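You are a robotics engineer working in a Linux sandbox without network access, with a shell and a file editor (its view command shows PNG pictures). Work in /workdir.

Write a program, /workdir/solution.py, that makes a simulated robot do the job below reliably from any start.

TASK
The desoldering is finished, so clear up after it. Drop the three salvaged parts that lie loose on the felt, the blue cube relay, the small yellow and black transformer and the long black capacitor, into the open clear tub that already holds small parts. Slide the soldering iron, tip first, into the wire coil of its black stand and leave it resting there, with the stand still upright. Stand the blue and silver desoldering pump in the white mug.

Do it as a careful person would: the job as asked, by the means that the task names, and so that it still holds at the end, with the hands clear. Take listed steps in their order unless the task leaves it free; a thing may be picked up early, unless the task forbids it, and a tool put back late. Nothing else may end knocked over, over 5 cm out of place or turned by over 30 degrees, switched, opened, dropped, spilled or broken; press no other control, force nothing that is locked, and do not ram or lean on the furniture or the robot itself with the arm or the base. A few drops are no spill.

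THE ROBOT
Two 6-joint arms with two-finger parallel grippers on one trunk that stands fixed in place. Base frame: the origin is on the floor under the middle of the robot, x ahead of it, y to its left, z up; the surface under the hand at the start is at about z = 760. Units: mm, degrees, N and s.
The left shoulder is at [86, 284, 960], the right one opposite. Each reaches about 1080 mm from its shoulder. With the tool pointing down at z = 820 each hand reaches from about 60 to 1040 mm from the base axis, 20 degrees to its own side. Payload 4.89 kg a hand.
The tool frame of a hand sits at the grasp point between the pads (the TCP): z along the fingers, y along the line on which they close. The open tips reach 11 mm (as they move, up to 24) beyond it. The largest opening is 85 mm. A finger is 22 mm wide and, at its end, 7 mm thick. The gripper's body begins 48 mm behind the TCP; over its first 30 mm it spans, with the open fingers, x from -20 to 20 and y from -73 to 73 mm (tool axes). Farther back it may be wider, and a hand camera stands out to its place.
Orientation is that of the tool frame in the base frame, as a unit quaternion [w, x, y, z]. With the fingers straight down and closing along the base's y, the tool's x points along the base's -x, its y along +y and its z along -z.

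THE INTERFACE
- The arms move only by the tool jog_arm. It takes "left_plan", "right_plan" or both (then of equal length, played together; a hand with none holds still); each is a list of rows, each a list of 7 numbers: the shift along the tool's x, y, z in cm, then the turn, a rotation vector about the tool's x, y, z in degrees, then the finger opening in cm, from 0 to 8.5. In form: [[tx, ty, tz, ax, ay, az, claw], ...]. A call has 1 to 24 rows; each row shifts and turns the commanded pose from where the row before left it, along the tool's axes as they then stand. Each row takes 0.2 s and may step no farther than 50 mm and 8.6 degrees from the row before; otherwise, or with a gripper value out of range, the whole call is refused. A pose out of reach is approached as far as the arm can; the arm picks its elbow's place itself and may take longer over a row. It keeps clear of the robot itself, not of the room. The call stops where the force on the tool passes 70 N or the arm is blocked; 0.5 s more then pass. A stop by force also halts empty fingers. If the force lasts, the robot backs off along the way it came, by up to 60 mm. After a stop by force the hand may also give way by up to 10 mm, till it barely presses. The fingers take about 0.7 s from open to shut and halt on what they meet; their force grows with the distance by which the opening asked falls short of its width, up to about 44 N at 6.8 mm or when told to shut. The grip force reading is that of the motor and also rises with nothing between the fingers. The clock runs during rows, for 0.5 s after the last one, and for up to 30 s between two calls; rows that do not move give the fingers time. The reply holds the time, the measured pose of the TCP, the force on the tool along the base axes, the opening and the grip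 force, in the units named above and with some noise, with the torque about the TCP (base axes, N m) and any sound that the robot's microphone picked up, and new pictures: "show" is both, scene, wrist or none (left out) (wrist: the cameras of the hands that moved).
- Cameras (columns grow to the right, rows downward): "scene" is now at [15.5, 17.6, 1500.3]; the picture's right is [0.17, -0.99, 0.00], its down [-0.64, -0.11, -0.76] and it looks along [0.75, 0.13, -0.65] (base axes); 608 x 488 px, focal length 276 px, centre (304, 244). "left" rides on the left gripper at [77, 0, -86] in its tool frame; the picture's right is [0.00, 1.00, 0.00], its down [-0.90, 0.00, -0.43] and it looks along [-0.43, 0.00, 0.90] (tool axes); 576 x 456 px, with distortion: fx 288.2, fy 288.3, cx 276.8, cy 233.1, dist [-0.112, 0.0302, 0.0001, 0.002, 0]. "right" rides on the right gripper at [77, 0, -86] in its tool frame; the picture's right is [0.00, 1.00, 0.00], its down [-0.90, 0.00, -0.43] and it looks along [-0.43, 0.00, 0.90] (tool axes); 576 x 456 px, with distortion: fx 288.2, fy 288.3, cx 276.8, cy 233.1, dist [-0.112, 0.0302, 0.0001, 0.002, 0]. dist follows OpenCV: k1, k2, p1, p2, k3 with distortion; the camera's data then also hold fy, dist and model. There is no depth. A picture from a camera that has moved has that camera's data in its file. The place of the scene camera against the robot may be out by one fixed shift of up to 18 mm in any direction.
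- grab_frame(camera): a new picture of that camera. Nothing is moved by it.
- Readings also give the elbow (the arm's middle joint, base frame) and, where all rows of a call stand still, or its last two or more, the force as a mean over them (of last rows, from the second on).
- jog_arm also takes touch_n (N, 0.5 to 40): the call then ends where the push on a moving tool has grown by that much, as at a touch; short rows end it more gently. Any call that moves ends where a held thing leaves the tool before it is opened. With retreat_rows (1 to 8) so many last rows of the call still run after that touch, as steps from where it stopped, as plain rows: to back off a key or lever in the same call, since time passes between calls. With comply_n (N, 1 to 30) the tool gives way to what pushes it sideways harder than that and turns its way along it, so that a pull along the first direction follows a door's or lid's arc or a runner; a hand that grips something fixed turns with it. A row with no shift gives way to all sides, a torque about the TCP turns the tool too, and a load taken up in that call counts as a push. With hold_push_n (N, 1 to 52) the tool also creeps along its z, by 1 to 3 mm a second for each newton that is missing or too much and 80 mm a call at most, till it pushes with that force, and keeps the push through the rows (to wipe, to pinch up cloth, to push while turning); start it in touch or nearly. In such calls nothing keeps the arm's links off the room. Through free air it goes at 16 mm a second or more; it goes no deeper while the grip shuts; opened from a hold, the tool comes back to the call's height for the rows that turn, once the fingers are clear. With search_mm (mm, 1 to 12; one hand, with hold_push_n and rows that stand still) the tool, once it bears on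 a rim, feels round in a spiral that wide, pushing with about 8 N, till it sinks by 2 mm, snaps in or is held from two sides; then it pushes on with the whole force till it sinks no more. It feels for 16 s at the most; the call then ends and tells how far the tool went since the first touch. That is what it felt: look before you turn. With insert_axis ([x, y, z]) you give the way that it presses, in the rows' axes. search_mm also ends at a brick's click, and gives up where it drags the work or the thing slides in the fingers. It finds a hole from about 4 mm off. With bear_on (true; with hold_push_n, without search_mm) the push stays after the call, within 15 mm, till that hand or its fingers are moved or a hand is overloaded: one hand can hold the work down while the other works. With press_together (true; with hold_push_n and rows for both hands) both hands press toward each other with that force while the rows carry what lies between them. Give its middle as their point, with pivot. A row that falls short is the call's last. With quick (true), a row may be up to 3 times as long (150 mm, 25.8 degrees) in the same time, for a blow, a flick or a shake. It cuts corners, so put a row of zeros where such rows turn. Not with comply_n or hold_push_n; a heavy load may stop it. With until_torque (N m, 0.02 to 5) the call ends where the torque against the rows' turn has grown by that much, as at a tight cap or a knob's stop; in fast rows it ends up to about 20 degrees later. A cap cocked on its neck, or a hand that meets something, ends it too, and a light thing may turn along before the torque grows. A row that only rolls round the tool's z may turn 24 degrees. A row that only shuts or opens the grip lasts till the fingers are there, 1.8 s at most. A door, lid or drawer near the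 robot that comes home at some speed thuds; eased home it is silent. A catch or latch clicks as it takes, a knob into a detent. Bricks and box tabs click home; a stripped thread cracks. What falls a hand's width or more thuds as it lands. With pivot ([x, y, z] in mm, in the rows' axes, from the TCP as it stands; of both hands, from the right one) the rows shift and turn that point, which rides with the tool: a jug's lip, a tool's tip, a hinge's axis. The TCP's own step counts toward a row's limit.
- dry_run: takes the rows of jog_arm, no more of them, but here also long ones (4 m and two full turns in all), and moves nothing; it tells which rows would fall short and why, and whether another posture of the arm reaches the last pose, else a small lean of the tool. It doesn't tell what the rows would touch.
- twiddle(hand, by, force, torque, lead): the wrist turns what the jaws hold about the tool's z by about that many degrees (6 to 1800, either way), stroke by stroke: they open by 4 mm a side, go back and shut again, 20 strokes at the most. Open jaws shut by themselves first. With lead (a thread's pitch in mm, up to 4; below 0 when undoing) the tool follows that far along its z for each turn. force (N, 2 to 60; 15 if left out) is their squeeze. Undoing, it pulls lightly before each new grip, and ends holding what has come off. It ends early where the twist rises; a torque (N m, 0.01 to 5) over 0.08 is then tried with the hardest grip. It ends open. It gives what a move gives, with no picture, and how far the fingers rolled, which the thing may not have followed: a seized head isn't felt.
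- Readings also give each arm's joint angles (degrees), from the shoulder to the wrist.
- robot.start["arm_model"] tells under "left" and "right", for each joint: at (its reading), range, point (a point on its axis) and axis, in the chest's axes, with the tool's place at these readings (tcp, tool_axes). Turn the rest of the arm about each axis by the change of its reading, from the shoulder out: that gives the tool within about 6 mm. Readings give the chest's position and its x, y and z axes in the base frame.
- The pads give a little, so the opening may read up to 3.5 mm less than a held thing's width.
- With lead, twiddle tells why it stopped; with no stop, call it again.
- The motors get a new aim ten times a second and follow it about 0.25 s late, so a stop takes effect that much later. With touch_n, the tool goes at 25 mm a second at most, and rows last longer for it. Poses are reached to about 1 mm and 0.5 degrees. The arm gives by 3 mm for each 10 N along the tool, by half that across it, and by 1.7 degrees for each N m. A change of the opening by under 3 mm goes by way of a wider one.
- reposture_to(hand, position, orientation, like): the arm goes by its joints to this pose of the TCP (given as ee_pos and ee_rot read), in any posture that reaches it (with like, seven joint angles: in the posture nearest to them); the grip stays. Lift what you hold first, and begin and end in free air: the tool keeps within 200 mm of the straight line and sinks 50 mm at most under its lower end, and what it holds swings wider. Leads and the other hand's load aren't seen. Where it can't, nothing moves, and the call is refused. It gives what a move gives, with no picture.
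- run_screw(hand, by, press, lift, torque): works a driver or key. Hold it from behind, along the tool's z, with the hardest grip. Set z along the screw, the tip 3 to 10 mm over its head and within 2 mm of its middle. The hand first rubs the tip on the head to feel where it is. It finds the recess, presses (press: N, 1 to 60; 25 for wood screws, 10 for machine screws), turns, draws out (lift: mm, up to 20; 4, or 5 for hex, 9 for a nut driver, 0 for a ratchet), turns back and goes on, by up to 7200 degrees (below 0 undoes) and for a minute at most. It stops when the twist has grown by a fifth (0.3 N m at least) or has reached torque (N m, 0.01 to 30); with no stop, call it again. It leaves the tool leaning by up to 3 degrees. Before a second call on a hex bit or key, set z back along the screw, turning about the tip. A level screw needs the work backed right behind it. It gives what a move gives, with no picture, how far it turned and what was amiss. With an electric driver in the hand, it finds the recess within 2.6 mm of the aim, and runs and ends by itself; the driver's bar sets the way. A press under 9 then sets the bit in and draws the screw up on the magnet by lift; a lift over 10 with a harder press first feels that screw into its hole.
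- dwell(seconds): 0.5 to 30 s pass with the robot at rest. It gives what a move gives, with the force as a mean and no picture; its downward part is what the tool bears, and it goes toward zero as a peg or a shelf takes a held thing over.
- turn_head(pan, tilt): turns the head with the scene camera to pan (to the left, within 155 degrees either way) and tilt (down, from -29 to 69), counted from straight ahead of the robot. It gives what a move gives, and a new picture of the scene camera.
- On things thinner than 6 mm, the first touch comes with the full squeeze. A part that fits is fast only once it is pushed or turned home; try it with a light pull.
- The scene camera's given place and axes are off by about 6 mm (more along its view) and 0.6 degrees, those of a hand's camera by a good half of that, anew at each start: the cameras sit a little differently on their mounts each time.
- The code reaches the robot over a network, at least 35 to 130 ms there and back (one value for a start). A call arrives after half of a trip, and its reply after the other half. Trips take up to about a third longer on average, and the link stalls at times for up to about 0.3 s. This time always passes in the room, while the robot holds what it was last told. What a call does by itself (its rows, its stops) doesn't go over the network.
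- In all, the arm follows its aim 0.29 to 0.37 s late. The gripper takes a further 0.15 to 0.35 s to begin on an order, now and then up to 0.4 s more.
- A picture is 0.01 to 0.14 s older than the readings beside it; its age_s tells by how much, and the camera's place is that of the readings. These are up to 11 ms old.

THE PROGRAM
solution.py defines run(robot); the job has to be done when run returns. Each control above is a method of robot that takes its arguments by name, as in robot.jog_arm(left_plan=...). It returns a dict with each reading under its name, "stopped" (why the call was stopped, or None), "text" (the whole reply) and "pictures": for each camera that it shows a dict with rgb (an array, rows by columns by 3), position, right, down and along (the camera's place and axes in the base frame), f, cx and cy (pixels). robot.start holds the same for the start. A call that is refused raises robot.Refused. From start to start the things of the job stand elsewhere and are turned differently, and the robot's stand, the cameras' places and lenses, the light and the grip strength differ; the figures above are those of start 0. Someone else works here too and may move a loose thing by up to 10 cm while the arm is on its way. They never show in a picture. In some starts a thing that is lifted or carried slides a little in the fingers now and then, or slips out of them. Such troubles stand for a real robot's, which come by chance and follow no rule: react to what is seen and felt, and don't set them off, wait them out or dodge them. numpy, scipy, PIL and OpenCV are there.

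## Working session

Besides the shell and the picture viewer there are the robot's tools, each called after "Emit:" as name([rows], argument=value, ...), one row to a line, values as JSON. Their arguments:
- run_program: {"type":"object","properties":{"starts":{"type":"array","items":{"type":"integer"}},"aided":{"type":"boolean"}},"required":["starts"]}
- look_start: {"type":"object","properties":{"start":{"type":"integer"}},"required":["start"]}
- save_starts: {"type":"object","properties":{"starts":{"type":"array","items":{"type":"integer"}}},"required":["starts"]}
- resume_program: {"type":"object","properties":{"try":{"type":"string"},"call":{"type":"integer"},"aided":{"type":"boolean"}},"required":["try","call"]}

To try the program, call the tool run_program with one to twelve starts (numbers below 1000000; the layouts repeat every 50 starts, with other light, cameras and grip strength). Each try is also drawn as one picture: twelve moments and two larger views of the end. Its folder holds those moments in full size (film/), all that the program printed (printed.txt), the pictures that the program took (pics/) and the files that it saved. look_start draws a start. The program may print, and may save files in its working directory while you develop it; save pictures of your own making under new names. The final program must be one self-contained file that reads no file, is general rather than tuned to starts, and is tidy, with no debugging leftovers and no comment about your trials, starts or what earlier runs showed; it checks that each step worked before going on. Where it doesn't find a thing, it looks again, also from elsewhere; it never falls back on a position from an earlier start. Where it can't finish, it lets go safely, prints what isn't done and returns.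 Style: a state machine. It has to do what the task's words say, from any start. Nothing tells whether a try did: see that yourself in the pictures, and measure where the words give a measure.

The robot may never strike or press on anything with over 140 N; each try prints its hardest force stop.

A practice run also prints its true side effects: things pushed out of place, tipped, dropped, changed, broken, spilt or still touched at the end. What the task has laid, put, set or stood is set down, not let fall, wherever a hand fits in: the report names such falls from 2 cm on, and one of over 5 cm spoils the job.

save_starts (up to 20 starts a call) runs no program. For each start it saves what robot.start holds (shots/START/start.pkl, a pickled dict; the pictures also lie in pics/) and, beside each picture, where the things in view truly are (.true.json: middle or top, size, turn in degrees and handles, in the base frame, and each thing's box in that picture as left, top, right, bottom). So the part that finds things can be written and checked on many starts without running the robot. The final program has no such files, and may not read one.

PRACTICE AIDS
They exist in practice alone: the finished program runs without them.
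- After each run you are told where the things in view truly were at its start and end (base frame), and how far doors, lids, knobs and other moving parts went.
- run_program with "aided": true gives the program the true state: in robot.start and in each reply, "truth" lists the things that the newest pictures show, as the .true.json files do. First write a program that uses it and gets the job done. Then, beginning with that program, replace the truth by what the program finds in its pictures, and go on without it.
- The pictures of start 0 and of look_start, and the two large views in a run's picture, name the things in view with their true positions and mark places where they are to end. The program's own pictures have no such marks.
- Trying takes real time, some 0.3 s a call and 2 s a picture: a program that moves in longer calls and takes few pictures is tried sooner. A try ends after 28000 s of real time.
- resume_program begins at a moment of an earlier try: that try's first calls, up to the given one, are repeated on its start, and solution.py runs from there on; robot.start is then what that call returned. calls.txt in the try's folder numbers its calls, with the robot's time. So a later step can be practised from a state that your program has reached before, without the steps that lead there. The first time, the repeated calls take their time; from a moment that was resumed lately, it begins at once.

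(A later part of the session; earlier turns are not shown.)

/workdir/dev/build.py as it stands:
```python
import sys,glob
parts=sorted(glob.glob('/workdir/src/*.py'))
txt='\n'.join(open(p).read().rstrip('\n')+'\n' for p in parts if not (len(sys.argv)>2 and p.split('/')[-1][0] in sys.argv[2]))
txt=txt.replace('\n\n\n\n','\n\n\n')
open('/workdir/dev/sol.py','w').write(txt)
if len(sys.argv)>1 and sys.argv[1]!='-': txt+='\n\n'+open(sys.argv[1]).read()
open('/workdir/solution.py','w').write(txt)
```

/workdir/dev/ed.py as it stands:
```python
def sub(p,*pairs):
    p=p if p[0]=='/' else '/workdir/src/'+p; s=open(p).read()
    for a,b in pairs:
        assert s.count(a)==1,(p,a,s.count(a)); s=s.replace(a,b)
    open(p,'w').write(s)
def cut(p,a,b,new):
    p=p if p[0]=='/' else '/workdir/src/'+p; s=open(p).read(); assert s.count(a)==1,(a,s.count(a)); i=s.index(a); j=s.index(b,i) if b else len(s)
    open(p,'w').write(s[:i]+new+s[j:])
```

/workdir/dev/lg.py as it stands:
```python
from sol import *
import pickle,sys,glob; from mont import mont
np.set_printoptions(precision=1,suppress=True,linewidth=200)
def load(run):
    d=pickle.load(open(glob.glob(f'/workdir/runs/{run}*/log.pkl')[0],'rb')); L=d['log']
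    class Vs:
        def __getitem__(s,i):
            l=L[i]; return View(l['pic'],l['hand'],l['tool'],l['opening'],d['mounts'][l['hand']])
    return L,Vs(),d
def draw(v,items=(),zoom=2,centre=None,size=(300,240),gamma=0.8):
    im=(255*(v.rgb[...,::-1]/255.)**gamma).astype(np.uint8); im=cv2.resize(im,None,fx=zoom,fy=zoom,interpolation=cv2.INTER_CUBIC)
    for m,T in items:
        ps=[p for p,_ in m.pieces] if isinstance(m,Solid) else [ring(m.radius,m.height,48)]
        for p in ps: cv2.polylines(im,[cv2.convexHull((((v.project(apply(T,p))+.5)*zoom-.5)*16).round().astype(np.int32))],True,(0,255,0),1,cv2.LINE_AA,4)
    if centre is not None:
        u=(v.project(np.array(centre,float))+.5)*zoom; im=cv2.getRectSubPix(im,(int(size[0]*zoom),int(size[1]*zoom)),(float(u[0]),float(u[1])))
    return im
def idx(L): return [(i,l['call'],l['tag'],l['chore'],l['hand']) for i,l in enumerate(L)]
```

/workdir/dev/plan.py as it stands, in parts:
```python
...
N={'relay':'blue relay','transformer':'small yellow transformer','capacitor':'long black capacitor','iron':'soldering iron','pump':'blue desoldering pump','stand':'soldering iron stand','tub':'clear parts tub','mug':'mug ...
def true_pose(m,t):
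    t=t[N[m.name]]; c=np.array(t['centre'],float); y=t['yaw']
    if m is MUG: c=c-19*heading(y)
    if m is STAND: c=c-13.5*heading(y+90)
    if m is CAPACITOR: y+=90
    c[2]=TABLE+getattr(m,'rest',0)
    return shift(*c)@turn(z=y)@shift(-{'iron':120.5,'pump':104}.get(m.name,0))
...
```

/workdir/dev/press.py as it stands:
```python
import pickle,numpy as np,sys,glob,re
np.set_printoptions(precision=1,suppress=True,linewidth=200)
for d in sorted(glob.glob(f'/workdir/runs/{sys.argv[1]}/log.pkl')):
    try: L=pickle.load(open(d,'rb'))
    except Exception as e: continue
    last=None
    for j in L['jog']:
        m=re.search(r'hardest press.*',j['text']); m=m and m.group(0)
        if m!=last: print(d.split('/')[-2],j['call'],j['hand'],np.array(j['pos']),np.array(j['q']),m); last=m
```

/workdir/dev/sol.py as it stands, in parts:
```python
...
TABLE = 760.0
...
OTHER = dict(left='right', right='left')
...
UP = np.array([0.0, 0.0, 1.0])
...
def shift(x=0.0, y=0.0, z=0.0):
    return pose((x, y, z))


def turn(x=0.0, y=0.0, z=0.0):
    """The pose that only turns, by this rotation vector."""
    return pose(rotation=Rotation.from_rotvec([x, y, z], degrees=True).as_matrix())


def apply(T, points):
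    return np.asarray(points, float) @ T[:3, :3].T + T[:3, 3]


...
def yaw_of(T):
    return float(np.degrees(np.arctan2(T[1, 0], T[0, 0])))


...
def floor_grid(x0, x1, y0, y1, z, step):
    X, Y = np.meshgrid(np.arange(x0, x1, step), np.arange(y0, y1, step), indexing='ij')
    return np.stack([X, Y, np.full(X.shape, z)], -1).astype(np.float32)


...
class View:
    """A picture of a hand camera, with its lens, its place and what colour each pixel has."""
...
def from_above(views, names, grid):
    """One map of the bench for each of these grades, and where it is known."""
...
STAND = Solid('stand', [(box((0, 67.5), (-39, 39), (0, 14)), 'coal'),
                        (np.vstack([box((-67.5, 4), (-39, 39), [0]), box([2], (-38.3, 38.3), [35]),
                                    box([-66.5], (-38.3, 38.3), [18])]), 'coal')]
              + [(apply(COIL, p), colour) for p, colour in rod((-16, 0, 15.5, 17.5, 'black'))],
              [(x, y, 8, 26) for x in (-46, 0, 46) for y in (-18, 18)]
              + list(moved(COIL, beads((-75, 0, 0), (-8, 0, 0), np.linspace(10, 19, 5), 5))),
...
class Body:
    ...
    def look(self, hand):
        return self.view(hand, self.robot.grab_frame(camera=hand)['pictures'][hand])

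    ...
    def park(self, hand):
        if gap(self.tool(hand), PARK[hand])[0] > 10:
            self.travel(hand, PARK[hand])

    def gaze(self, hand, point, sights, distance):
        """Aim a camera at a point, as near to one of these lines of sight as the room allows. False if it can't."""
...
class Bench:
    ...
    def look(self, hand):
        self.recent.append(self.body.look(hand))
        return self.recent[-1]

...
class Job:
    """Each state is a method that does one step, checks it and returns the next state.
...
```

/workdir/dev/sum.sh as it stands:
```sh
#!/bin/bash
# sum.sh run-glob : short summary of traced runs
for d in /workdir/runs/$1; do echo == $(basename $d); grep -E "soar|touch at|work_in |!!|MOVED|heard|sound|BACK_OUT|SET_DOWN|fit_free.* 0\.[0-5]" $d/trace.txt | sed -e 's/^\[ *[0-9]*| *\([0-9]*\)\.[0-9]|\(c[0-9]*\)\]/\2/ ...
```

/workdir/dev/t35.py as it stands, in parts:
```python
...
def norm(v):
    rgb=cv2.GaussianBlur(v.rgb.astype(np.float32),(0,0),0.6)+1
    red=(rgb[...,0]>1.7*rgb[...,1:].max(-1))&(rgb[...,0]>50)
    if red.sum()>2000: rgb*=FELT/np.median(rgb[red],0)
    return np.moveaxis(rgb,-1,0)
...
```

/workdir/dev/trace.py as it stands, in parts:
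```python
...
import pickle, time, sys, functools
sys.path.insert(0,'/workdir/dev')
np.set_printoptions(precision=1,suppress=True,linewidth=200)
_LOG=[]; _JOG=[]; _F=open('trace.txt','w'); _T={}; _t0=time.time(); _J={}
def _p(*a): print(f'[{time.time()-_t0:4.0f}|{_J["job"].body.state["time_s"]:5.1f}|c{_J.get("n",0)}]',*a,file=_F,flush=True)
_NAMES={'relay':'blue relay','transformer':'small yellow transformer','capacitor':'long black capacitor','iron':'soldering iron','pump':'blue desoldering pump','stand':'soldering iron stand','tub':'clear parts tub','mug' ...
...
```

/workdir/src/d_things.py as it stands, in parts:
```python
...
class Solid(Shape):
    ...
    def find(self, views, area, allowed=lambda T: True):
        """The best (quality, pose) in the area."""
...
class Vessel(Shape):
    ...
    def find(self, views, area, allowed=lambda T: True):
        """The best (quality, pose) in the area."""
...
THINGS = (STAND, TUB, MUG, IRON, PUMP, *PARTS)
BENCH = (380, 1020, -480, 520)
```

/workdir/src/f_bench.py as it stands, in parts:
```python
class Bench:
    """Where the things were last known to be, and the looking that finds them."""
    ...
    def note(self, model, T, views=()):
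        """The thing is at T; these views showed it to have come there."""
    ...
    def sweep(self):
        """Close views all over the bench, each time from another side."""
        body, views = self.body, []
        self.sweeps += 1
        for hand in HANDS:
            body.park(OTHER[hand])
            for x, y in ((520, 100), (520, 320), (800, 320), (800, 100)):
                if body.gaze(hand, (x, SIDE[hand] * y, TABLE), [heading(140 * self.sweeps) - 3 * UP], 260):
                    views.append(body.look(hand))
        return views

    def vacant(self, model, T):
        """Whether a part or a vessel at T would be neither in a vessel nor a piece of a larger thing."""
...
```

View /workdir/runs/050_start35/film.png

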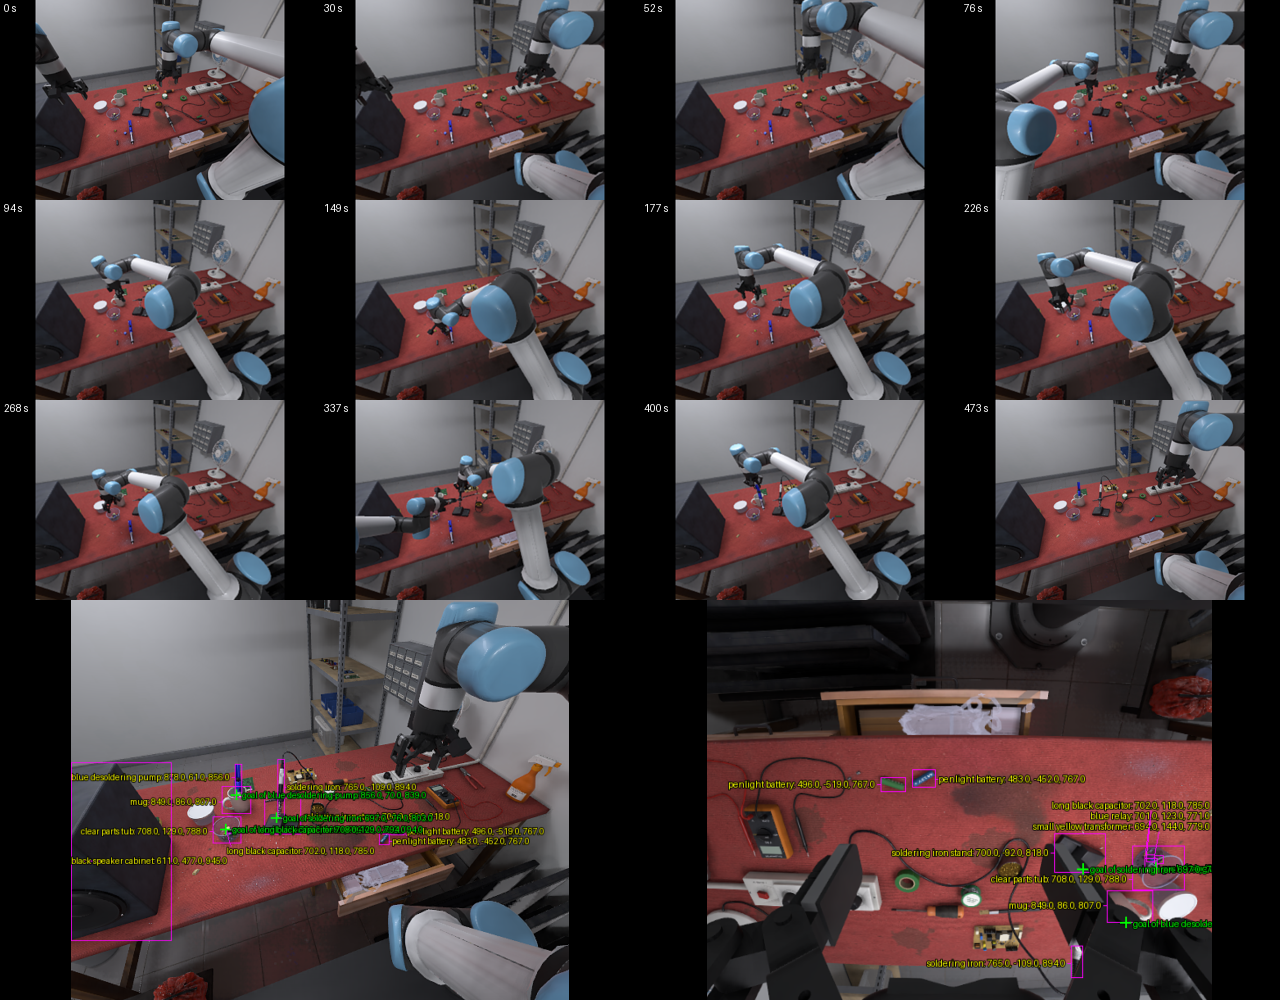

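```bash
cd /workdir && python - <<'E'
import sys
sys.path.insert(0,'dev')
from ed import *
sub('d_things.py',("BENCH = (380, 1020, -480, 520)","BENCH = (300, 1160, -580, 580)"))
sub('f_bench.py',("for x, y in ((520, 100), (520, 320), (800, 320), (800, 100)):","for x, y in ((480, 100), (480, 360), (740, 360), (740, 100), (980, 100), (960, 360)):"))
E
python dev/build.py dev/trace.py; cat > dev/t61.py <<'E'
from lg import *
import time,os
from plan import true_pose,N
seen=set()
class B:
    class room:
        put=staticmethod(lambda *a:None)
for f in sorted(glob.glob('/workdir/runs/*/log.pkl'))[::-1]:
    run=f.split('/')[-2]; s=int(run.split('start')[-1])%50
    if s in seen or s%2!=int(sys.argv[1]): continue
    try:
        L,V,d=load(run+'/../'+run) if 0 else (None,None,None)
        d=pickle.load(open(f,'rb')); L=d['log']
    except Exception as e: continue
    b=[l for l in L if l['tag']=='begin'][:12]
    if len(b)<11 or not b[0]['truth']: continue
    seen.add(s)
    views=[View(l['pic'],l['hand'],l['tool'],l['opening'],d['mounts'][l['hand']]) for l in b]
    T={}
    for l in b:
        for t in l['truth']: T[t['name']]=t
    bench=Bench(B); t0=time.time(); out=[]
    for m in THINGS:
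        q,P=m.find(views,BENCH,lambda T:bench.vacant(m,T))
        if q>=m.least: bench.note(m,P)
        e=-1 if P is None or N[m.name] not in T else np.linalg.norm((apply(P,m.middle)-apply(true_pose(m,T),m.middle))[:2])
        out.append(f'{q/m.least:.1f}'+(f'(!{e:.0f})' if e>4 or e<0 else ''))
    print(run,*out,f'{time.time()-t0:.0f}s',flush=True)
E
cd dev; grep -n "__main__" plan.py; (python t61.py 0 > /tmp/o0 2>&1 &) ; python t61.py 1 > /tmp/o1 2>&1; sleep 20; cat /tmp/o0 /tmp/o1
```

```text
66:if __name__=='__main__':
057_start330 1.9 2.8 2.3 2.4 2.9 2.0 2.0 1.6 24s
057_start214 1.9 2.6 2.2 2.4 2.8 2.3 2.0 1.7 23s
057_start160 1.9 2.3 2.6 2.6 2.9 2.1 2.1 1.7 23s
049_start326 1.9 2.9 2.6 2.8 2.9 2.1 1.9 1.3 20s
049_start322 1.9 2.6 2.7 2.6 2.9 2.0 2.0 1.6 23s
049_start316 2.0 3.2 2.6 2.2 2.8 2.0 1.8 1.4 23s
049_start258 1.9 2.3 2.3 2.7 2.8 1.8 1.9 1.6 24s
048_start324 1.9 2.7 2.5 2.8 2.9 2.0 2.0 1.7 23s
048_start320 2.0 2.8 2.6 2.4 3.0 1.6 2.3 1.6 39s
047_start252 1.9 2.2 2.6 2.4 2.8 1.9 2.1 1.7 32s
047_start250 2.0 3.4 2.4 2.7 2.9 1.9 1.8 1.4 31s
046_start212 1.9 1.8 2.1 2.6 2.9 2.1 2.0 1.6 32s
045_start228 1.9 3.1 2.7 2.5 2.9 1.8 2.1 1.7 30s
045_start218 1.8 2.2 2.3 2.8 2.4 1.8 2.0 1.6 43s
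045_start206 2.0 2.3 2.4 2.8 2.5 1.9 1.8 1.4 32s
041_start104 1.9 3.2 2.7 2.4 3.0 2.3 2.1 1.7 31s
057_start283 1.9 3.7 2.8 2.3 2.8 1.5 2.1 1.6 24s
057_start239 1.8 2.6 2.7 2.7 2.8 2.1 2.0 1.6 23s
057_start207 1.9 2.9 2.4 2.4 2.9 2.0 2.0 1.6 24s
053_start67 1.9 3.7 2.6 2.6 2.9 2.2 2.1 1.7 21s
049_start311 1.9 2.7 2.4 2.4 2.9 1.6 2.1 1.6 21s
049_start309 1.9 2.9 2.7 2.6 2.8 2.1 2.1 1.7 24s
049_start255 1.9 3.5 2.8 2.6 2.9 2.3 2.2 1.6 25s
048_start313 1.9 3.3 2.4 2.9 2.9 1.7 1.5 1.5 27s
048_start303 2.0 3.0 2.4 2.2 2.8 1.6 1.6 1.3 32s
048_start301 2.0 2.8 2.9 2.1 3.0 2.3 2.3 1.6 39s
047_start269 2.0 2.6 2.3 2.6 2.8 1.8 1.7 1.4 31s
046_start227 2.0 3.3 1.7 2.3 2.8 1.3 1.7 1.5 29s
046_start225 1.9 3.3 2.4 2.7 2.8 2.2 1.9 1.7 30s
045_start229 1.9 2.8 2.6 2.7 2.8 1.7 1.7 1.6 39s
039_start73 1.9 2.7 2.8 2.5 2.9 2.0 2.2 1.7 31s
039_start65 1.9 3.6 2.9 2.5 2.9 1.8 2.1 1.7 30s
038_start21 1.9 2.9 2.8 2.9 2.9 2.0 2.1 1.7 29s
```

```bash
cd /workdir && cp dev/hook.py dev/hook_insert.py && cat > dev/hook.py <<'E'
def _census(logs):
    out={}
    for l in logs:
        for t in l['truth'] or []:
            if 'centre' in t and 'yaw' in t and 'moves' not in t:
                x=(*t['centre'],t['yaw'],t.get('tilt') or 0)
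                if all(np.linalg.norm(np.subtract(x[:3],y[:3]))>4 for y in out.get(t['name'],[])): out.setdefault(t['name'],[]).append(x)
    return out
def _wide():
    b=job.body; st=job.bench.first_places[STAND]; h='right' if abs(yaw_of(st)+117)<60 else 'left'
    B=shift(*st[:3,3])@turn(z=yaw_of(st)+117); b.park(OTHER[h]); n=len(_LOG)
    for p in ((-200,-400,0),(50,-300,0)):
        if b.gaze(h,apply(B,p),[-UP],400): b.look(h)
    b.park(h); return _census(_LOG[n:])
_b0=Job.begin
def begin(s):
    global _before
    o=_b0(s); _before=_wide(); return o
Job.begin=begin
_f0=Job.finish
def finish(s):
    o=_f0(s); out=[]
    for name,v in _wide().items():
        for x in v:
            if name in _before and name not in _NAMES.values() and 'cord' not in name:
                y=min(_before[name],key=lambda y:np.linalg.norm(np.subtract(x[:3],y[:3]))); d=np.linalg.norm(np.subtract(x[:3],y[:3])); a=(x[3]-y[3]+180)%360-180
                if d>8 or abs(a)>10: out.append(f'{name} {d:.0f}mm {a:.0f}deg;')
    _p('W census',*out); return o
Job.finish=finish
E
python - <<'E'
import sys
sys.path.insert(0,'/workdir/dev')
from ed import *
sub('/workdir/dev/sum.sh',('soar|touch at|work_in |','census|work_in |'))
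E
python dev/build.py dev/trace.py && python -c "import solution" && echo ok
```

```text
ok
```

Emit:
run_program(starts=[380,81,82,333,84,85,86,87,88,289], aided=true)

```text
start 380: the program ran to its end; ended at 528 s after 213 calls; force stops 0; side effects: none; picture: runs/058_start380/film.png
truly, at the start (base frame, mm): small yellow transformer middle [620.0, 180.0, 768.0], turned -90.0 degrees; clear parts tub middle [746.0, 247.0, 788.0], turned -62.0 degrees; blue relay middle [462.0, 387.0, 767.0], turned -94.0 degrees; long black capacitor middle [520.0, 170.0, 766.0], turned -90.0 degrees; soldering iron middle [690.0, -330.0, 771.0], turned 96.0 degrees; iron stand coil top [746.0, -27.0, 803.0], turned -117.0 degrees; blue desoldering pump middle [579.0, 71.0, 770.0], turned -1.0 degrees; mug middle [912.0, 121.0, 807.0], turned 27.0 degrees; soldering iron stand middle [749.0, -42.0, 818.0], turned -117.0 degrees; black speaker cabinet middle [661.0, 527.0, 945.0], turned -90.0 degrees; soldering iron heat dial middle [684.0, -273.0, 780.0], turned to 150.0 degrees (shut 0.0, open 250.0); soldering iron cord middle [663.0, -300.0, 767.0]; brass wool middle [765.0, -200.0, 781.0], slid to -0.0 (shut 0.0, open 14.0); rosin lump middle [618.0, 300.0, 764.0], turned -90.0 degrees; brass wool tip cleaner middle [765.0, -200.0, 775.0], turned -90.0 degrees; desoldering pump release button middle [574.0, 71.0, 784.0], slid to -0.0 (shut 0.0, open 3.0)
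truly, at the end (base frame, mm): small yellow transformer middle [734.0, 273.0, 779.0], turned -77.0 degrees; clear parts tub middle [745.0, 248.0, 788.0], turned -61.0 degrees; blue relay middle [739.0, 259.0, 774.0], turned 12.0 degrees; long black capacitor middle [742.0, 240.0, 778.0], turned 147.0 degrees; soldering iron middle [813.0, -61.0, 894.0], turned -27.0 degrees; iron stand coil top [745.0, -27.0, 803.0], turned -117.0 degrees; blue desoldering pump middle [920.0, 112.0, 856.0], turned -1.0 degrees; mug middle [912.0, 121.0, 807.0], turned 27.0 degrees; soldering iron stand middle [749.0, -42.0, 818.0], turned -117.0 degrees; black speaker cabinet middle [661.0, 527.0, 945.0], turned -90.0 degrees; penlight battery middle [500.0, -470.0, 767.0], turned -90.0 degrees
truly, parts that move: soldering iron heat dial turns from 0 (shut) to 250 (open) degrees: 150 at the start, 150 to 150 on the way, 150 at the end; brass wool slides from 0 (shut) to 14 (open) mm: -0 at the start, -0 to -0 on the way, -0 at the end; desoldering pump release button slides from 0 (shut) to 3 (open) mm: -0 at the start, -0 to -0 on the way, -0 at the end; desoldering pump plunger slides from 0 (shut) to 48 (open) mm: 45 at the start, 45 to 45 on the way, 45 at the end; tweezers leg turns from 0 (shut) to 5 (open) degrees: -0 at the start, -0 to -0 on the way, -0 at the end; left bench drawer slides from 0 (shut) to 320 (open) mm: 92 at the start, 92 to 92 on the way, 92 at the end

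start 81: the program ran to its end; ended at 533 s after 219 calls; force stops 0; side effects: none; picture: runs/058_start81/film.png
truly, at the start (base frame, mm): small yellow transformer middle [820.0, 80.0, 768.0], turned -90.0 degrees; clear parts tub middle [939.0, 167.0, 788.0], turned 60.0 degrees; blue relay middle [695.0, 273.0, 767.0], turned 167.0 degrees; long black capacitor middle [720.0, 70.0, 766.0], turned -90.0 degrees; soldering iron middle [787.0, -322.0, 771.0], turned 37.0 degrees; iron stand coil top [946.0, -127.0, 803.0], turned -117.0 degrees; blue desoldering pump middle [779.0, -29.0, 770.0], turned -1.0 degrees; mug middle [1000.0, 22.0, 807.0], turned -2.0 degrees; soldering iron stand middle [949.0, -142.0, 818.0], turned -117.0 degrees; black speaker cabinet middle [861.0, 427.0, 945.0], turned -90.0 degrees
truly, at the end (base frame, mm): clear parts tub middle [941.0, 169.0, 788.0], turned 60.0 degrees; soldering iron middle [1013.0, -160.0, 895.0], turned -26.0 degrees; iron stand coil top [944.0, -127.0, 803.0], turned -116.0 degrees; blue desoldering pump middle [996.0, 47.0, 867.0], turned 61.0 degrees; mug middle [1000.0, 22.0, 807.0], turned -2.0 degrees; soldering iron stand middle [948.0, -142.0, 818.0], turned -116.0 degrees
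truly, parts that move: soldering iron heat dial turns from 0 (shut) to 250 (open) degrees: 150 at the start, 150 to 150 on the way, 150 at the end; desoldering pump release button slides from 0 (shut) to 3 (open) mm: -0 at the start, -0 to -0 on the way, -0 at the end; desoldering pump plunger slides from 0 (shut) to 48 (open) mm: 45 at the start, 45 to 45 on the way, 45 at the end; brass wool slides from 0 (shut) to 14 (open) mm: -0 at the start, -0 to -0 on the way, -0 at the end; left bench drawer slides from 0 (shut) to 320 (open) mm: 92 at the start, 92 to 92 on the way, 92 at the end; tweezers leg turns from 0 (shut) to 5 (open) degrees: -0 at the start, -0 to -0 on the way, -0 at the end

start 82: the program ran to its end; ended at 545 s after 219 calls; force stops 0; side effects: none; picture: runs/058_start82/film.png
truly, at the start (base frame, mm): small yellow transformer middle [830.0, -129.0, 768.0], turned 90.0 degrees; clear parts tub middle [724.0, -271.0, 788.0], turned 138.0 degrees; blue relay middle [705.0, -55.0, 767.0], turned 114.0 degrees; soldering iron middle [847.0, 278.0, 771.0], turned -150.0 degrees; iron stand coil top [704.0, 77.0, 803.0], turned 63.0 degrees; blue desoldering pump middle [871.0, -20.0, 770.0], turned 179.0 degrees; mug middle [529.0, -91.0, 807.0], turned 83.0 degrees; soldering iron stand middle [701.0, 92.0, 818.0], turned 63.0 degrees; lid middle [565.0, -230.0, 812.0], turned 90.0 degrees; black speaker cabinet middle [790.0, -477.0, 945.0], turned 90.0 degrees; lidded spare tub middle [565.0, -230.0, 787.0], turned 90.0 degrees; sponge middle [560.0, -450.0, 776.0]; pale yellow disc capacitor middle [705.0, -260.0, 776.0], turned 157.0 degrees; dark grey inductor middle [706.0, -258.0, 769.0], turned 138.0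 degrees; dark purple capacitor middle [717.0, -276.0, 770.0], turned -173.0 degrees; black capacitor middle [730.0, -299.0, 770.0], turned -97.0 degrees
truly, at the end (base frame, mm): small yellow transformer middle [733.0, -263.0, 770.0], turned -74.0 degrees; clear parts tub middle [724.0, -271.0, 788.0], turned 138.0 degrees; blue relay middle [747.0, -278.0, 774.0], turned 66.0 degrees; long black capacitor middle [726.0, -288.0, 778.0], turned -147.0 degrees; soldering iron middle [642.0, 112.0, 894.0], turned 147.0 degrees; iron stand coil top [706.0, 71.0, 803.0], turned 57.0 degrees; blue desoldering pump middle [529.0, -85.0, 856.0], turned 87.0 degrees; mug middle [529.0, -91.0, 807.0], turned 83.0 degrees; soldering iron stand middle [704.0, 86.0, 818.0], turned 57.0 degrees; blue box capacitor middle [417.0, 302.0, 770.0], turned 90.0 degrees; yellow box capacitor middle [378.0, 290.0, 770.0], turned 90.0 degrees; blue disc varistor middle [353.0, 286.0, 770.0], turned 90.0 degrees; black relay middle [412.0, 277.0, 771.0], turned 90.0 degrees; yellow taped choke middle [384.0, 260.0, 770.0], turned 90.0 degrees; brown can capacitor middle [360.0, 258.0, 770.0], turned 90.0 degrees; cross screwdriver middle [530.0, 460.0, 775.0], turned 92.0 degrees
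truly, parts that move: brass wool slides from 0 (shut) to 14 (open) mm: -0 at the start, -0 to -0 on the way, -0 at the end; soldering iron heat dial turns from 0 (shut) to 250 (open) degrees: 150 at the start, 150 to 150 on the way, 150 at the end; tweezers leg turns from 0 (shut) to 5 (open) degrees: -0 at the start, -0 to -0 on the way, -0 at the end; desoldering pump plunger slides from 0 (shut) to 48 (open) mm: 45 at the start, 45 to 45 on the way, 45 at the end; desoldering pump release button slides from 0 (shut) to 3 (open) mm: -0 at the start, -0 to -0 on the way, -0 at the end; left bench drawer slides from 0 (shut) to 320 (open) mm: 92 at the start, 92 to 92 on the way, 92 at the end

start 333: the program ran to its end; ended at 489 s after 207 calls; force stops 0; side effects: none; picture: runs/058_start333/film.png
truly, at the start (base frame, mm): small yellow transformer middle [620.0, 130.0, 768.0], turned -90.0 degrees; clear parts tub middle [730.0, 155.0, 788.0], turned -17.0 degrees; blue relay middle [667.0, 262.0, 767.0], turned 112.0 degrees; long black capacitor middle [520.0, 120.0, 766.0], turned -90.0 degrees; soldering iron middle [580.0, -244.0, 771.0], turned 16.0 degrees; iron stand coil top [746.0, -77.0, 803.0], turned -117.0 degrees; blue desoldering pump middle [579.0, 21.0, 770.0], turned -1.0 degrees; mug middle [907.0, 88.0, 807.0], turned -39.0 degrees; soldering iron stand middle [749.0, -92.0, 818.0], turned -117.0 degrees; black speaker cabinet middle [661.0, 477.0, 945.0], turned -90.0 degrees; soldering iron heat dial middle [635.0, -228.0, 780.0], turned to 150.0 degrees (shut 0.0, open 250.0); soldering iron cord middle [656.0, -402.0, 785.0]; brass wool middle [765.0, -250.0, 781.0], slid to -0.0 (shut 0.0, open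 14.0); brass wool tip cleaner middle [765.0, -250.0, 775.0], turned -90.0 degrees; rosin lump middle [618.0, 250.0, 764.0], turned -90.0 degrees; desoldering pump release button middle [574.0, 21.0, 784.0], slid to -0.0 (shut 0.0, open 3.0)
truly, at the end (base frame, mm): small yellow transformer middle [718.0, 171.0, 781.0], turned -71.0 degrees; clear parts tub middle [730.0, 155.0, 788.0], turned -17.0 degrees; blue relay middle [720.0, 152.0, 771.0], turned 105.0 degrees; long black capacitor middle [733.0, 133.0, 770.0], turned 135.0 degrees; soldering iron middle [815.0, -111.0, 895.0], turned -28.0 degrees; iron stand coil top [747.0, -76.0, 803.0], turned -117.0 degrees; blue desoldering pump middle [917.0, 102.0, 856.0], turned 4.0 degrees; mug middle [907.0, 88.0, 807.0], turned -39.0 degrees; soldering iron stand middle [750.0, -91.0, 818.0], turned -117.0 degrees; black speaker cabinet middle [661.0, 477.0, 945.0], turned -90.0 degrees
truly, parts that move: soldering iron heat dial turns from 0 (shut) to 250 (open) degrees: 150 at the start, 150 to 150 on the way, 150 at the end; brass wool slides from 0 (shut) to 14 (open) mm: -0 at the start, -0 to -0 on the way, -0 at the end; desoldering pump release button slides from 0 (shut) to 3 (open) mm: -0 at the start, -0 to -0 on the way, -0 at the end; desoldering pump plunger slides from 0 (shut) to 48 (open) mm: 45 at the start, 45 to 45 on the way, 45 at the end; tweezers leg turns from 0 (shut) to 5 (open) degrees: -0 at the start, -0 to -0 on the way, -0 at the end; left bench drawer slides from 0 (shut) to 320 (open) mm: 92 at the start, 92 to 92 on the way, 92 at the end

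start 84: the program ran to its end; ended at 504 s after 217 calls; force stops 0; side effects: none; picture: runs/058_start84/film.png
truly, at the start (base frame, mm): small yellow transformer middle [570.0, 230.0, 768.0], turned -90.0 degrees; clear parts tub middle [707.0, 220.0, 788.0], turned -173.0 degrees; blue relay middle [663.0, 132.0, 767.0], turned 136.0 degrees; long black capacitor middle [470.0, 220.0, 766.0], turned -90.0 degrees; soldering iron middle [545.0, -231.0, 771.0], turned 152.0 degrees; iron stand coil top [696.0, 23.0, 803.0], turned -117.0 degrees; blue desoldering pump middle [529.0, 121.0, 770.0], turned -1.0 degrees; mug middle [878.0, 143.0, 807.0], turned -2.0 degrees; soldering iron stand middle [699.0, 8.0, 818.0], turned -117.0 degrees; black speaker cabinet middle [611.0, 577.0, 945.0], turned -90.0 degrees; brass wool middle [715.0, -150.0, 781.0], slid to -0.0 (shut 0.0, open 14.0); soldering iron heat dial middle [495.0, -204.0, 780.0], turned to 150.0 degrees (shut 0.0, open 250.0); brass wool tip cleaner middle [715.0, -150.0, 775.0], turned -90.0 degrees; solder wire reel middle [802.0, -263.0, 774.0], turned -110.0 degrees; rosin lump middle [568.0, 350.0, 764.0], turned -90.0 degrees; desoldering pump release button middle [524.0, 121.0, 784.0], slid to -0.0 (shut 0.0, open 3.0)
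truly, at the end (base frame, mm): small yellow transformer middle [703.0, 232.0, 772.0], turned 129.0 degrees; clear parts tub middle [707.0, 220.0, 788.0], turned -173.0 degrees; blue relay middle [723.0, 221.0, 774.0], turned 93.0 degrees; long black capacitor middle [701.0, 199.0, 777.0], turned 17.0 degrees; soldering iron middle [764.0, -12.0, 894.0], turned -27.0 degrees; iron stand coil top [696.0, 23.0, 803.0], turned -117.0 degrees; blue desoldering pump middle [884.0, 141.0, 856.0], turned -3.0 degrees; mug middle [878.0, 143.0, 807.0], turned -2.0 degrees; soldering iron stand middle [700.0, 8.0, 818.0], turned -117.0 degrees; black speaker cabinet middle [611.0, 577.0, 945.0], turned -90.0 degrees; penlight battery middle [450.0, -420.0, 767.0], turned -90.0 degrees; penlight battery middle [490.0, -421.0, 767.0], turned -82.0 degrees; cartridge fuse middle [478.0, -501.0, 763.0], turned -60.0 degrees
truly, parts that move: brass wool slides from 0 (shut) to 14 (open) mm: -0 at the start, -0 to -0 on the way, -0 at the end; soldering iron heat dial turns from 0 (shut) to 250 (open) degrees: 150 at the start, 150 to 150 on the way, 150 at the end; desoldering pump release button slides from 0 (shut) to 3 (open) mm: -0 at the start, -0 to -0 on the way, -0 at the end; desoldering pump plunger slides from 0 (shut) to 48 (open) mm: 45 at the start, 45 to 45 on the way, 45 at the end; tweezers leg turns from 0 (shut) to 5 (open) degrees: -0 at the start, -0 to -0 on the way, -0 at the end; left bench drawer slides from 0 (shut) to 320 (open) mm: 92 at the start, 92 to 92 on the way, 92 at the end

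start 85: the program ran to its end; ended at 483 s after 231 calls; force stops 0; side effects: none; picture: runs/058_start85/film.png
truly, at the start (base frame, mm): small yellow transformer middle [570.0, 130.0, 768.0], turned -90.0 degrees; clear parts tub middle [710.0, 127.0, 788.0], turned -7.0 degrees; blue relay middle [524.0, 62.0, 767.0], turned 33.0 degrees; long black capacitor middle [470.0, 120.0, 766.0], turned -90.0 degrees; soldering iron middle [536.0, -281.0, 771.0], turned -1.0 degrees; iron stand coil top [696.0, -77.0, 803.0], turned -117.0 degrees; blue desoldering pump middle [529.0, 21.0, 770.0], turned -1.0 degrees; mug middle [849.0, 86.0, 807.0], turned 112.0 degrees; soldering iron stand middle [699.0, -92.0, 818.0], turned -117.0 degrees; black speaker cabinet middle [611.0, 477.0, 945.0], turned -90.0 degrees; rosin lump middle [568.0, 250.0, 764.0], turned -90.0 degrees; black capacitor middle [689.0, 146.0, 770.0], turned 119.0 degrees; dark purple capacitor middle [713.0, 135.0, 770.0], turned 43.0 degrees; small yellow capacitor middle [689.0, 108.0, 766.0], turned 1.0 degrees; desoldering pump release button middle [524.0, 21.0, 784.0], slid to -0.0 (shut 0.0, open 3.0); small black capacitor middle [700.0, 108.0, 769.0], turned -11.0 degrees
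truly, at the end (base frame, mm): small yellow transformer middle [697.0, 142.0, 778.0], turned -111.0 degrees; clear parts tub middle [710.0, 127.0, 788.0], turned -7.0 degrees; blue relay middle [703.0, 121.0, 771.0], turned 135.0 degrees; long black capacitor middle [704.0, 118.0, 785.0], turned -30.0 degrees; soldering iron middle [761.0, -109.0, 895.0], turned -26.0 degrees; iron stand coil top [695.0, -74.0, 803.0], turned -120.0 degrees; blue desoldering pump middle [878.0, 60.0, 856.0], turned -23.0 degrees; mug middle [849.0, 86.0, 807.0], turned 112.0 degrees; soldering iron stand middle [698.0, -89.0, 818.0], turned -120.0 degrees; black speaker cabinet middle [611.0, 477.0, 945.0], turned -90.0 degrees; penlight battery middle [483.0, -452.0, 767.0], turned -57.0 degrees; penlight battery middle [496.0, -519.0, 767.0], turned -111.0 degrees
truly, parts that move: desoldering pump release button slides from 0 (shut) to 3 (open) mm: -0 at the start, -0 to -0 on the way, -0 at the end; soldering iron heat dial turns from 0 (shut) to 250 (open) degrees: 150 at the start, 150 to 150 on the way, 150 at the end; brass wool slides from 0 (shut) to 14 (open) mm: -0 at the start, -0 to -0 on the way, -0 at the end; tweezers leg turns from 0 (shut) to 5 (open) degrees: -0 at the start, -0 to -0 on the way, -0 at the end; desoldering pump plunger slides from 0 (shut) to 48 (open) mm: 45 at the start, 45 to 45 on the way, 45 at the end; left bench drawer slides from 0 (shut) to 320 (open) mm: 92 at the start, 92 to 92 on the way, 92 at the end
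grasp: the pump did not come up

start 86: the program ran to its end; ended at 506 s after 205 calls; force stops 0; side effects: none; picture: runs/058_start86/film.png
truly, at the start (base frame, mm): small yellow transformer middle [620.0, 230.0, 768.0], turned -90.0 degrees; clear parts tub middle [749.0, 335.0, 788.0], turned 94.0 degrees; blue relay middle [508.0, 183.0, 767.0], turned 67.0 degrees; long black capacitor middle [520.0, 220.0, 766.0], turned -90.0 degrees; soldering iron middle [574.0, -181.0, 771.0], turned -137.0 degrees; iron stand coil top [746.0, 23.0, 803.0], turned -117.0 degrees; blue desoldering pump middle [579.0, 121.0, 770.0], turned -1.0 degrees; mug middle [843.0, 177.0, 807.0], turned -95.0 degrees; soldering iron stand middle [749.0, 8.0, 818.0], turned -117.0 degrees; black speaker cabinet middle [661.0, 577.0, 945.0], turned -90.0 degrees; soldering iron heat dial middle [532.0, -220.0, 781.0], turned to 150.0 degrees (shut 0.0, open 250.0); brass wool middle [765.0, -150.0, 781.0], slid to -0.0 (shut 0.0, open 14.0); brass wool tip cleaner middle [765.0, -150.0, 775.0], turned -90.0 degrees; desoldering pump release button middle [574.0, 121.0, 784.0], slid to -0.0 (shut 0.0, open 3.0); desoldering pump plunger middle [615.0, 120.0, 774.0], slid to 45.0 (shut 0.0, open 48.0); soldering iron cord middle [573.0, -370.0, 767.0]
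truly, at the end (base frame, mm): small yellow transformer middle [770.0, 339.0, 770.0], turned 165.0 degrees; clear parts tub middle [749.0, 334.0, 788.0], turned 94.0 degrees; blue relay middle [755.0, 366.0, 779.0], turned -15.0 degrees; long black capacitor middle [754.0, 336.0, 774.0], turned -8.0 degrees; soldering iron middle [813.0, -11.0, 894.0], turned -27.0 degrees; iron stand coil top [745.0, 24.0, 803.0], turned -117.0 degrees; blue desoldering pump middle [844.0, 219.0, 856.0], turned 80.0 degrees; mug middle [843.0, 177.0, 807.0], turned -95.0 degrees; soldering iron stand middle [749.0, 8.0, 818.0], turned -117.0 degrees; black speaker cabinet middle [661.0, 577.0, 945.0], turned -90.0 degrees; penlight battery middle [500.0, -420.0, 767.0], turned -90.0 degrees; penlight battery middle [540.0, -420.0, 767.0], turned -82.0 degrees
truly, parts that move: soldering iron heat dial turns from 0 (shut) to 250 (open) degrees: 150 at the start, 150 to 150 on the way, 150 at the end; brass wool slides from 0 (shut) to 14 (open) mm: -0 at the start, -0 to -0 on the way, -0 at the end; desoldering pump release button slides from 0 (shut) to 3 (open) mm: -0 at the start, -0 to -0 on the way, -0 at the end; desoldering pump plunger slides from 0 (shut) to 48 (open) mm: 45 at the start, 45 to 45 on the way, 45 at the end; tweezers leg turns from 0 (shut) to 5 (open) degrees: -0 at the start, -0 to -0 on the way, -0 at the end; left bench drawer slides from 0 (shut) to 320 (open) mm: 92 at the start, 92 to 92 on the way, 92 at the end

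start 87: the program ran to its end; ended at 480 s after 206 calls; force stops 0; side effects: none; picture: runs/058_start87/film.png
truly, at the start (base frame, mm): small yellow transformer middle [670.0, 230.0, 768.0], turned -90.0 degrees; clear parts tub middle [790.0, 343.0, 788.0], turned -150.0 degrees; blue relay middle [560.0, 287.0, 767.0], turned -16.0 degrees; long black capacitor middle [570.0, 220.0, 766.0], turned -90.0 degrees; soldering iron middle [551.0, -213.0, 771.0], turned -95.0 degrees; iron stand coil top [796.0, 23.0, 803.0], turned -117.0 degrees; blue desoldering pump middle [629.0, 121.0, 770.0], turned -1.0 degrees; mug middle [872.0, 169.0, 807.0], turned 11.0 degrees; soldering iron stand middle [799.0, 8.0, 818.0], turned -117.0 degrees; black speaker cabinet middle [711.0, 578.0, 945.0], turned -90.0 degrees; rosin lump middle [668.0, 350.0, 764.0], turned -90.0 degrees; desoldering pump release button middle [624.0, 121.0, 784.0], slid to -0.0 (shut 0.0, open 3.0); soldering iron heat dial middle [546.0, -270.0, 780.0], turned to 150.0 degrees (shut 0.0, open 250.0); pale yellow disc capacitor middle [774.0, 328.0, 776.0], turned -131.0 degrees; dark purple capacitor middle [793.0, 335.0, 770.0], turned -100.0 degrees; desoldering pump plunger middle [665.0, 120.0, 774.0], slid to 45.0 (shut 0.0, open 48.0)
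truly, at the end (base frame, mm): clear parts tub middle [790.0, 341.0, 788.0], turned -150.0 degrees; blue relay middle [802.0, 358.0, 774.0], turned -51.0 degrees; long black capacitor middle [807.0, 338.0, 781.0], turned -89.0 degrees; soldering iron middle [863.0, -11.0, 894.0], turned -27.0 degrees; iron stand coil top [795.0, 23.0, 803.0], turned -117.0 degrees; blue desoldering pump middle [878.0, 169.0, 856.0], turned 0.0 degrees; mug middle [872.0, 169.0, 807.0], turned 11.0 degrees; soldering iron stand middle [798.0, 8.0, 818.0], turned -117.0 degrees; black speaker cabinet middle [711.0, 578.0, 945.0], turned -90.0 degrees
truly, parts that move: desoldering pump release button slides from 0 (shut) to 3 (open) mm: -0 at the start, -0 to -0 on the way, -0 at the end; soldering iron heat dial turns from 0 (shut) to 250 (open) degrees: 150 at the start, 150 to 150 on the way, 150 at the end; desoldering pump plunger slides from 0 (shut) to 48 (open) mm: 45 at the start, 45 to 45 on the way, 45 at the end; brass wool slides from 0 (shut) to 14 (open) mm: -0 at the start, -0 to -0 on the way, -0 at the end; tweezers leg turns from 0 (shut) to 5 (open) degrees: -0 at the start, -0 to -0 on the way, -0 at the end; left bench drawer slides from 0 (shut) to 320 (open) mm: 92 at the start, 92 to 92 on the way, 92 at the end

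start 88: the program ran to its end; ended at 457 s after 206 calls; force stops 0; side effects: none; picture: runs/058_start88/film.png
truly, at the start (base frame, mm): small yellow transformer middle [620.0, 130.0, 768.0], turned -90.0 degrees; clear parts tub middle [707.0, 109.0, 788.0], turned 21.0 degrees; blue relay middle [677.0, 283.0, 767.0], turned -137.0 degrees; long black capacitor middle [520.0, 120.0, 766.0], turned -90.0 degrees; soldering iron middle [575.0, -352.0, 771.0], turned 2.0 degrees; iron stand coil top [746.0, -77.0, 803.0], turned -117.0 degrees; blue desoldering pump middle [579.0, 21.0, 770.0], turned -1.0 degrees; mug middle [874.0, 98.0, 807.0], turned 7.0 degrees; soldering iron stand middle [749.0, -92.0, 818.0], turned -117.0 degrees; black speaker cabinet middle [661.0, 478.0, 945.0], turned -90.0 degrees; rosin lump middle [618.0, 250.0, 764.0], turned -90.0 degrees; desoldering pump release button middle [574.0, 21.0, 784.0], slid to -0.0 (shut 0.0, open 3.0); desoldering pump plunger middle [615.0, 20.0, 774.0], slid to 45.0 (shut 0.0, open 48.0); black capacitor middle [679.0, 116.0, 770.0], turned 147.0 degrees; pale yellow disc capacitor middle [725.0, 121.0, 776.0], turned 41.0 degrees; dark purple capacitor middle [705.0, 118.0, 770.0], turned 71.0 degrees
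truly, at the end (base frame, mm): small yellow transformer middle [707.0, 139.0, 774.0], turned 170.0 degrees; clear parts tub middle [707.0, 109.0, 788.0], turned 21.0 degrees; blue relay middle [716.0, 95.0, 771.0], turned 176.0 degrees; long black capacitor middle [692.0, 94.0, 773.0], turned -16.0 degrees; soldering iron middle [813.0, -112.0, 894.0], turned -27.0 degrees; iron stand coil top [745.0, -78.0, 803.0], turned -117.0 degrees; blue desoldering pump middle [878.0, 88.0, 856.0], turned -13.0 degrees; mug middle [874.0, 98.0, 807.0], turned 7.0 degrees; soldering iron stand middle [749.0, -93.0, 818.0], turned -117.0 degrees; black speaker cabinet middle [661.0, 478.0, 945.0], turned -90.0 degrees
truly, parts that move: desoldering pump release button slides from 0 (shut) to 3 (open) mm: -0 at the start, -0 to -0 on the way, -0 at the end; desoldering pump plunger slides from 0 (shut) to 48 (open) mm: 45 at the start, 45 to 45 on the way, 45 at the end; soldering iron heat dial turns from 0 (shut) to 250 (open) degrees: 150 at the start, 150 to 150 on the way, 150 at the end; brass wool slides from 0 (shut) to 14 (open) mm: -0 at the start, -0 to -0 on the way, -0 at the end; tweezers leg turns from 0 (shut) to 5 (open) degrees: -0 at the start, -0 to -0 on the way, -0 at the end; left bench drawer slides from 0 (shut) to 320 (open) mm: 92 at the start, 92 to 92 on the way, 92 at the end

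start 289: the program ran to its end; ended at 476 s after 206 calls; force stops 0; side effects: none; picture: runs/058_start289/film.png
truly, at the start (base frame, mm): small yellow transformer middle [670.0, 180.0, 768.0], turned -90.0 degrees; clear parts tub middle [768.0, 269.0, 788.0], turned -160.0 degrees; blue relay middle [700.0, 125.0, 767.0], turned -108.0 degrees; long black capacitor middle [570.0, 170.0, 766.0], turned -90.0 degrees; soldering iron middle [580.0, -132.0, 771.0], turned 120.0 degrees; iron stand coil top [796.0, -27.0, 803.0], turned -117.0 degrees; blue desoldering pump middle [629.0, 71.0, 770.0], turned -1.0 degrees; mug middle [934.0, 116.0, 807.0], turned 176.0 degrees; soldering iron stand middle [799.0, -42.0, 818.0], turned -117.0 degrees; black speaker cabinet middle [711.0, 528.0, 945.0], turned -90.0 degrees; rosin lump middle [668.0, 300.0, 764.0], turned -90.0 degrees; pale yellow disc capacitor middle [750.0, 257.0, 776.0], turned -141.0 degrees; soldering iron heat dial middle [551.0, -82.0, 780.0], turned to 150.0 degrees (shut 0.0, open 250.0); dark purple capacitor middle [770.0, 260.0, 770.0], turned -110.0 degrees; small yellow capacitor middle [778.0, 295.0, 766.0], turned -153.0 degrees; desoldering pump release button middle [624.0, 71.0, 784.0], slid to -0.0 (shut 0.0, open 3.0)
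truly, at the end (base frame, mm): clear parts tub middle [768.0, 270.0, 788.0], turned -160.0 degrees; blue relay middle [773.0, 288.0, 775.0], turned -110.0 degrees; long black capacitor middle [762.0, 249.0, 778.0], turned -1.0 degrees; soldering iron middle [863.0, -61.0, 894.0], turned -27.0 degrees; iron stand coil top [796.0, -27.0, 803.0], turned -117.0 degrees; blue desoldering pump middle [975.0, 123.0, 856.0], turned 30.0 degrees; mug middle [934.0, 116.0, 807.0], turned 176.0 degrees; soldering iron stand middle [799.0, -42.0, 818.0], turned -117.0 degrees; black speaker cabinet middle [711.0, 528.0, 945.0], turned -90.0 degrees
truly, parts that move: soldering iron heat dial turns from 0 (shut) to 250 (open) degrees: 150 at the start, 150 to 150 on the way, 150 at the end; desoldering pump release button slides from 0 (shut) to 3 (open) mm: -0 at the start, -0 to -0 on the way, -0 at the end; brass wool slides from 0 (shut) to 14 (open) mm: -0 at the start, -0 to -0 on the way, -0 at the end; desoldering pump plunger slides from 0 (shut) to 48 (open) mm: 45 at the start, 45 to 45 on the way, 45 at the end; tweezers leg turns from 0 (shut) to 5 (open) degrees: -0 at the start, -0 to -0 on the way, -0 at the end
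```

```bash
cd /workdir && dev/sum.sh '058_*' | sed -e 's/\([0-9][0-9]\)\( \1\)\{2,\}/\1*/g'; python dev/press.py '058_*' 2>&1 | tail -12
```

```text
== 058_start289
c150 ease work_in release 75 82 85 85 uv [-0.7 0.7] 
c206 W census
== 058_start333
c153 ease work_in release 75 82 84 84 uv [ 0.3 -0.3] 
c207 W census
== 058_start380
c160 ease work_in release 68 74 81 85 85 uv [-0.4 1.3] 
c213 W census
== 058_start81
c165 ease work_in release 69* 70 78 84 85 uv [-1. 1.6] 
c219 W census
== 058_start82
c165 ease work_in release 68* 71 75 78 81 82 83 83 uv [-1.1 0.2] 
c171 MOVED stand [ 2.6 -6.9] err [0.3 1. 0.8] tilt 0
c219 W census
== 058_start84
c161 ease work_in release 68 72 80 83 85 85 uv [-0.1 1.5] 
c217 W census
== 058_start85
c160 ease work_in release 68 68 69 73 75 78 82 83 84 uv [ 0.4 -0.8] 
c184 !! Trouble('the pump did not come up')
c215 fit_free pump 0.44 moved [13.6 6.6] elev 68 err [12.8 -1.6 -2.2 -6. ] tilt 66
c231 W census penlight battery 6mm -28deg; penlight battery 68mm 26deg; insulating tape 30mm -30deg;
== 058_start86
c152 ease work_in release 75 83 85 86 uv [-0.1 -0.3] 
c205 W census
== 058_start87
c154 ease work_in release 75 82 86 86 uv [-0.5 0.6] 
c206 W census
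== 058_start88
c154 ease work_in release 74 82 84 85 uv [-0.7 0.9] 
c206 W census
```

```bash
cd /workdir && cat > dev/t62.py <<'E'
from lg import *
ims=[]
for run in sys.argv[1:]:
    L,V,d=load(run)
    for tags in (('begin',),('finish',)):
        idx_=[i for i,l in enumerate(L) if l['tag'] in tags]
        views=[V[i] for i in idx_]
        grid=floor_grid(330,950,-760,60,TABLE+3,1.3)
        for v in views:
            for k in range(3): v.grades['c%d'%k]=v.rgb[...,k]
        m,known=from_above(views[-2:],['c2','c1','c0'],grid)
        ims.append(((m**0.7)*255).astype(np.uint8)[::-1,::-1])
cv2.imwrite('/workdir/view/a.png',np.hstack(ims))
E
cd dev && python t62.py 058_start85; grep -E "soar|GRASP iron|best_grip" ../runs/058_start85/trace.txt | sed -n '9,20p' | cut -c1-140
```

```text
[ 487|225.9|c100]   best_grip right [470.9 120.5 786.5] yaw 180 pitch 0 roll 0
[ 514|254.1|c118]   best_grip right [ 560.8 -281.5  787.5] yaw 179 pitch 42 roll 0
[ 520|261.8|c122]   best_grip right [ 560.8 -281.5  787.5] yaw 179 pitch 42 roll 0
[ 528|267.5|c126]   best_grip right [ 561.3 -281.4  787.5] yaw 179 pitch 42 roll 0
[ 529|269.8|c127] GRASP iron
[ 548|282.2|c135]   soar [ 564.3 -281.7 1199.4] from [ 560.9 -281.8  897.4]
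[ 555|286.2|c136]   soar [ 820.2 -149.8 1139.5] from [ 821.  -149.3 1011.1]
[ 647|365.4|c169]   soar [ 757.8 -130.2 1160. ] from [ 757.9 -130.4  982.1]
[ 649|365.4|c169]   best_grip right [611.9  18.7 788.5] yaw 179 pitch 30 roll 0
[ 654|371.6|c172]   best_grip right [611.9  18.7 788.5] yaw 179 pitch 30 roll 0
[ 661|377.5|c176]   best_grip right [612.9  18.9 788.5] yaw 179 pitch 30 roll 0
[ 677|395.9|c189]   best_grip right [556.8  17.3 788.7] yaw 176 pitch 24 roll 0
```

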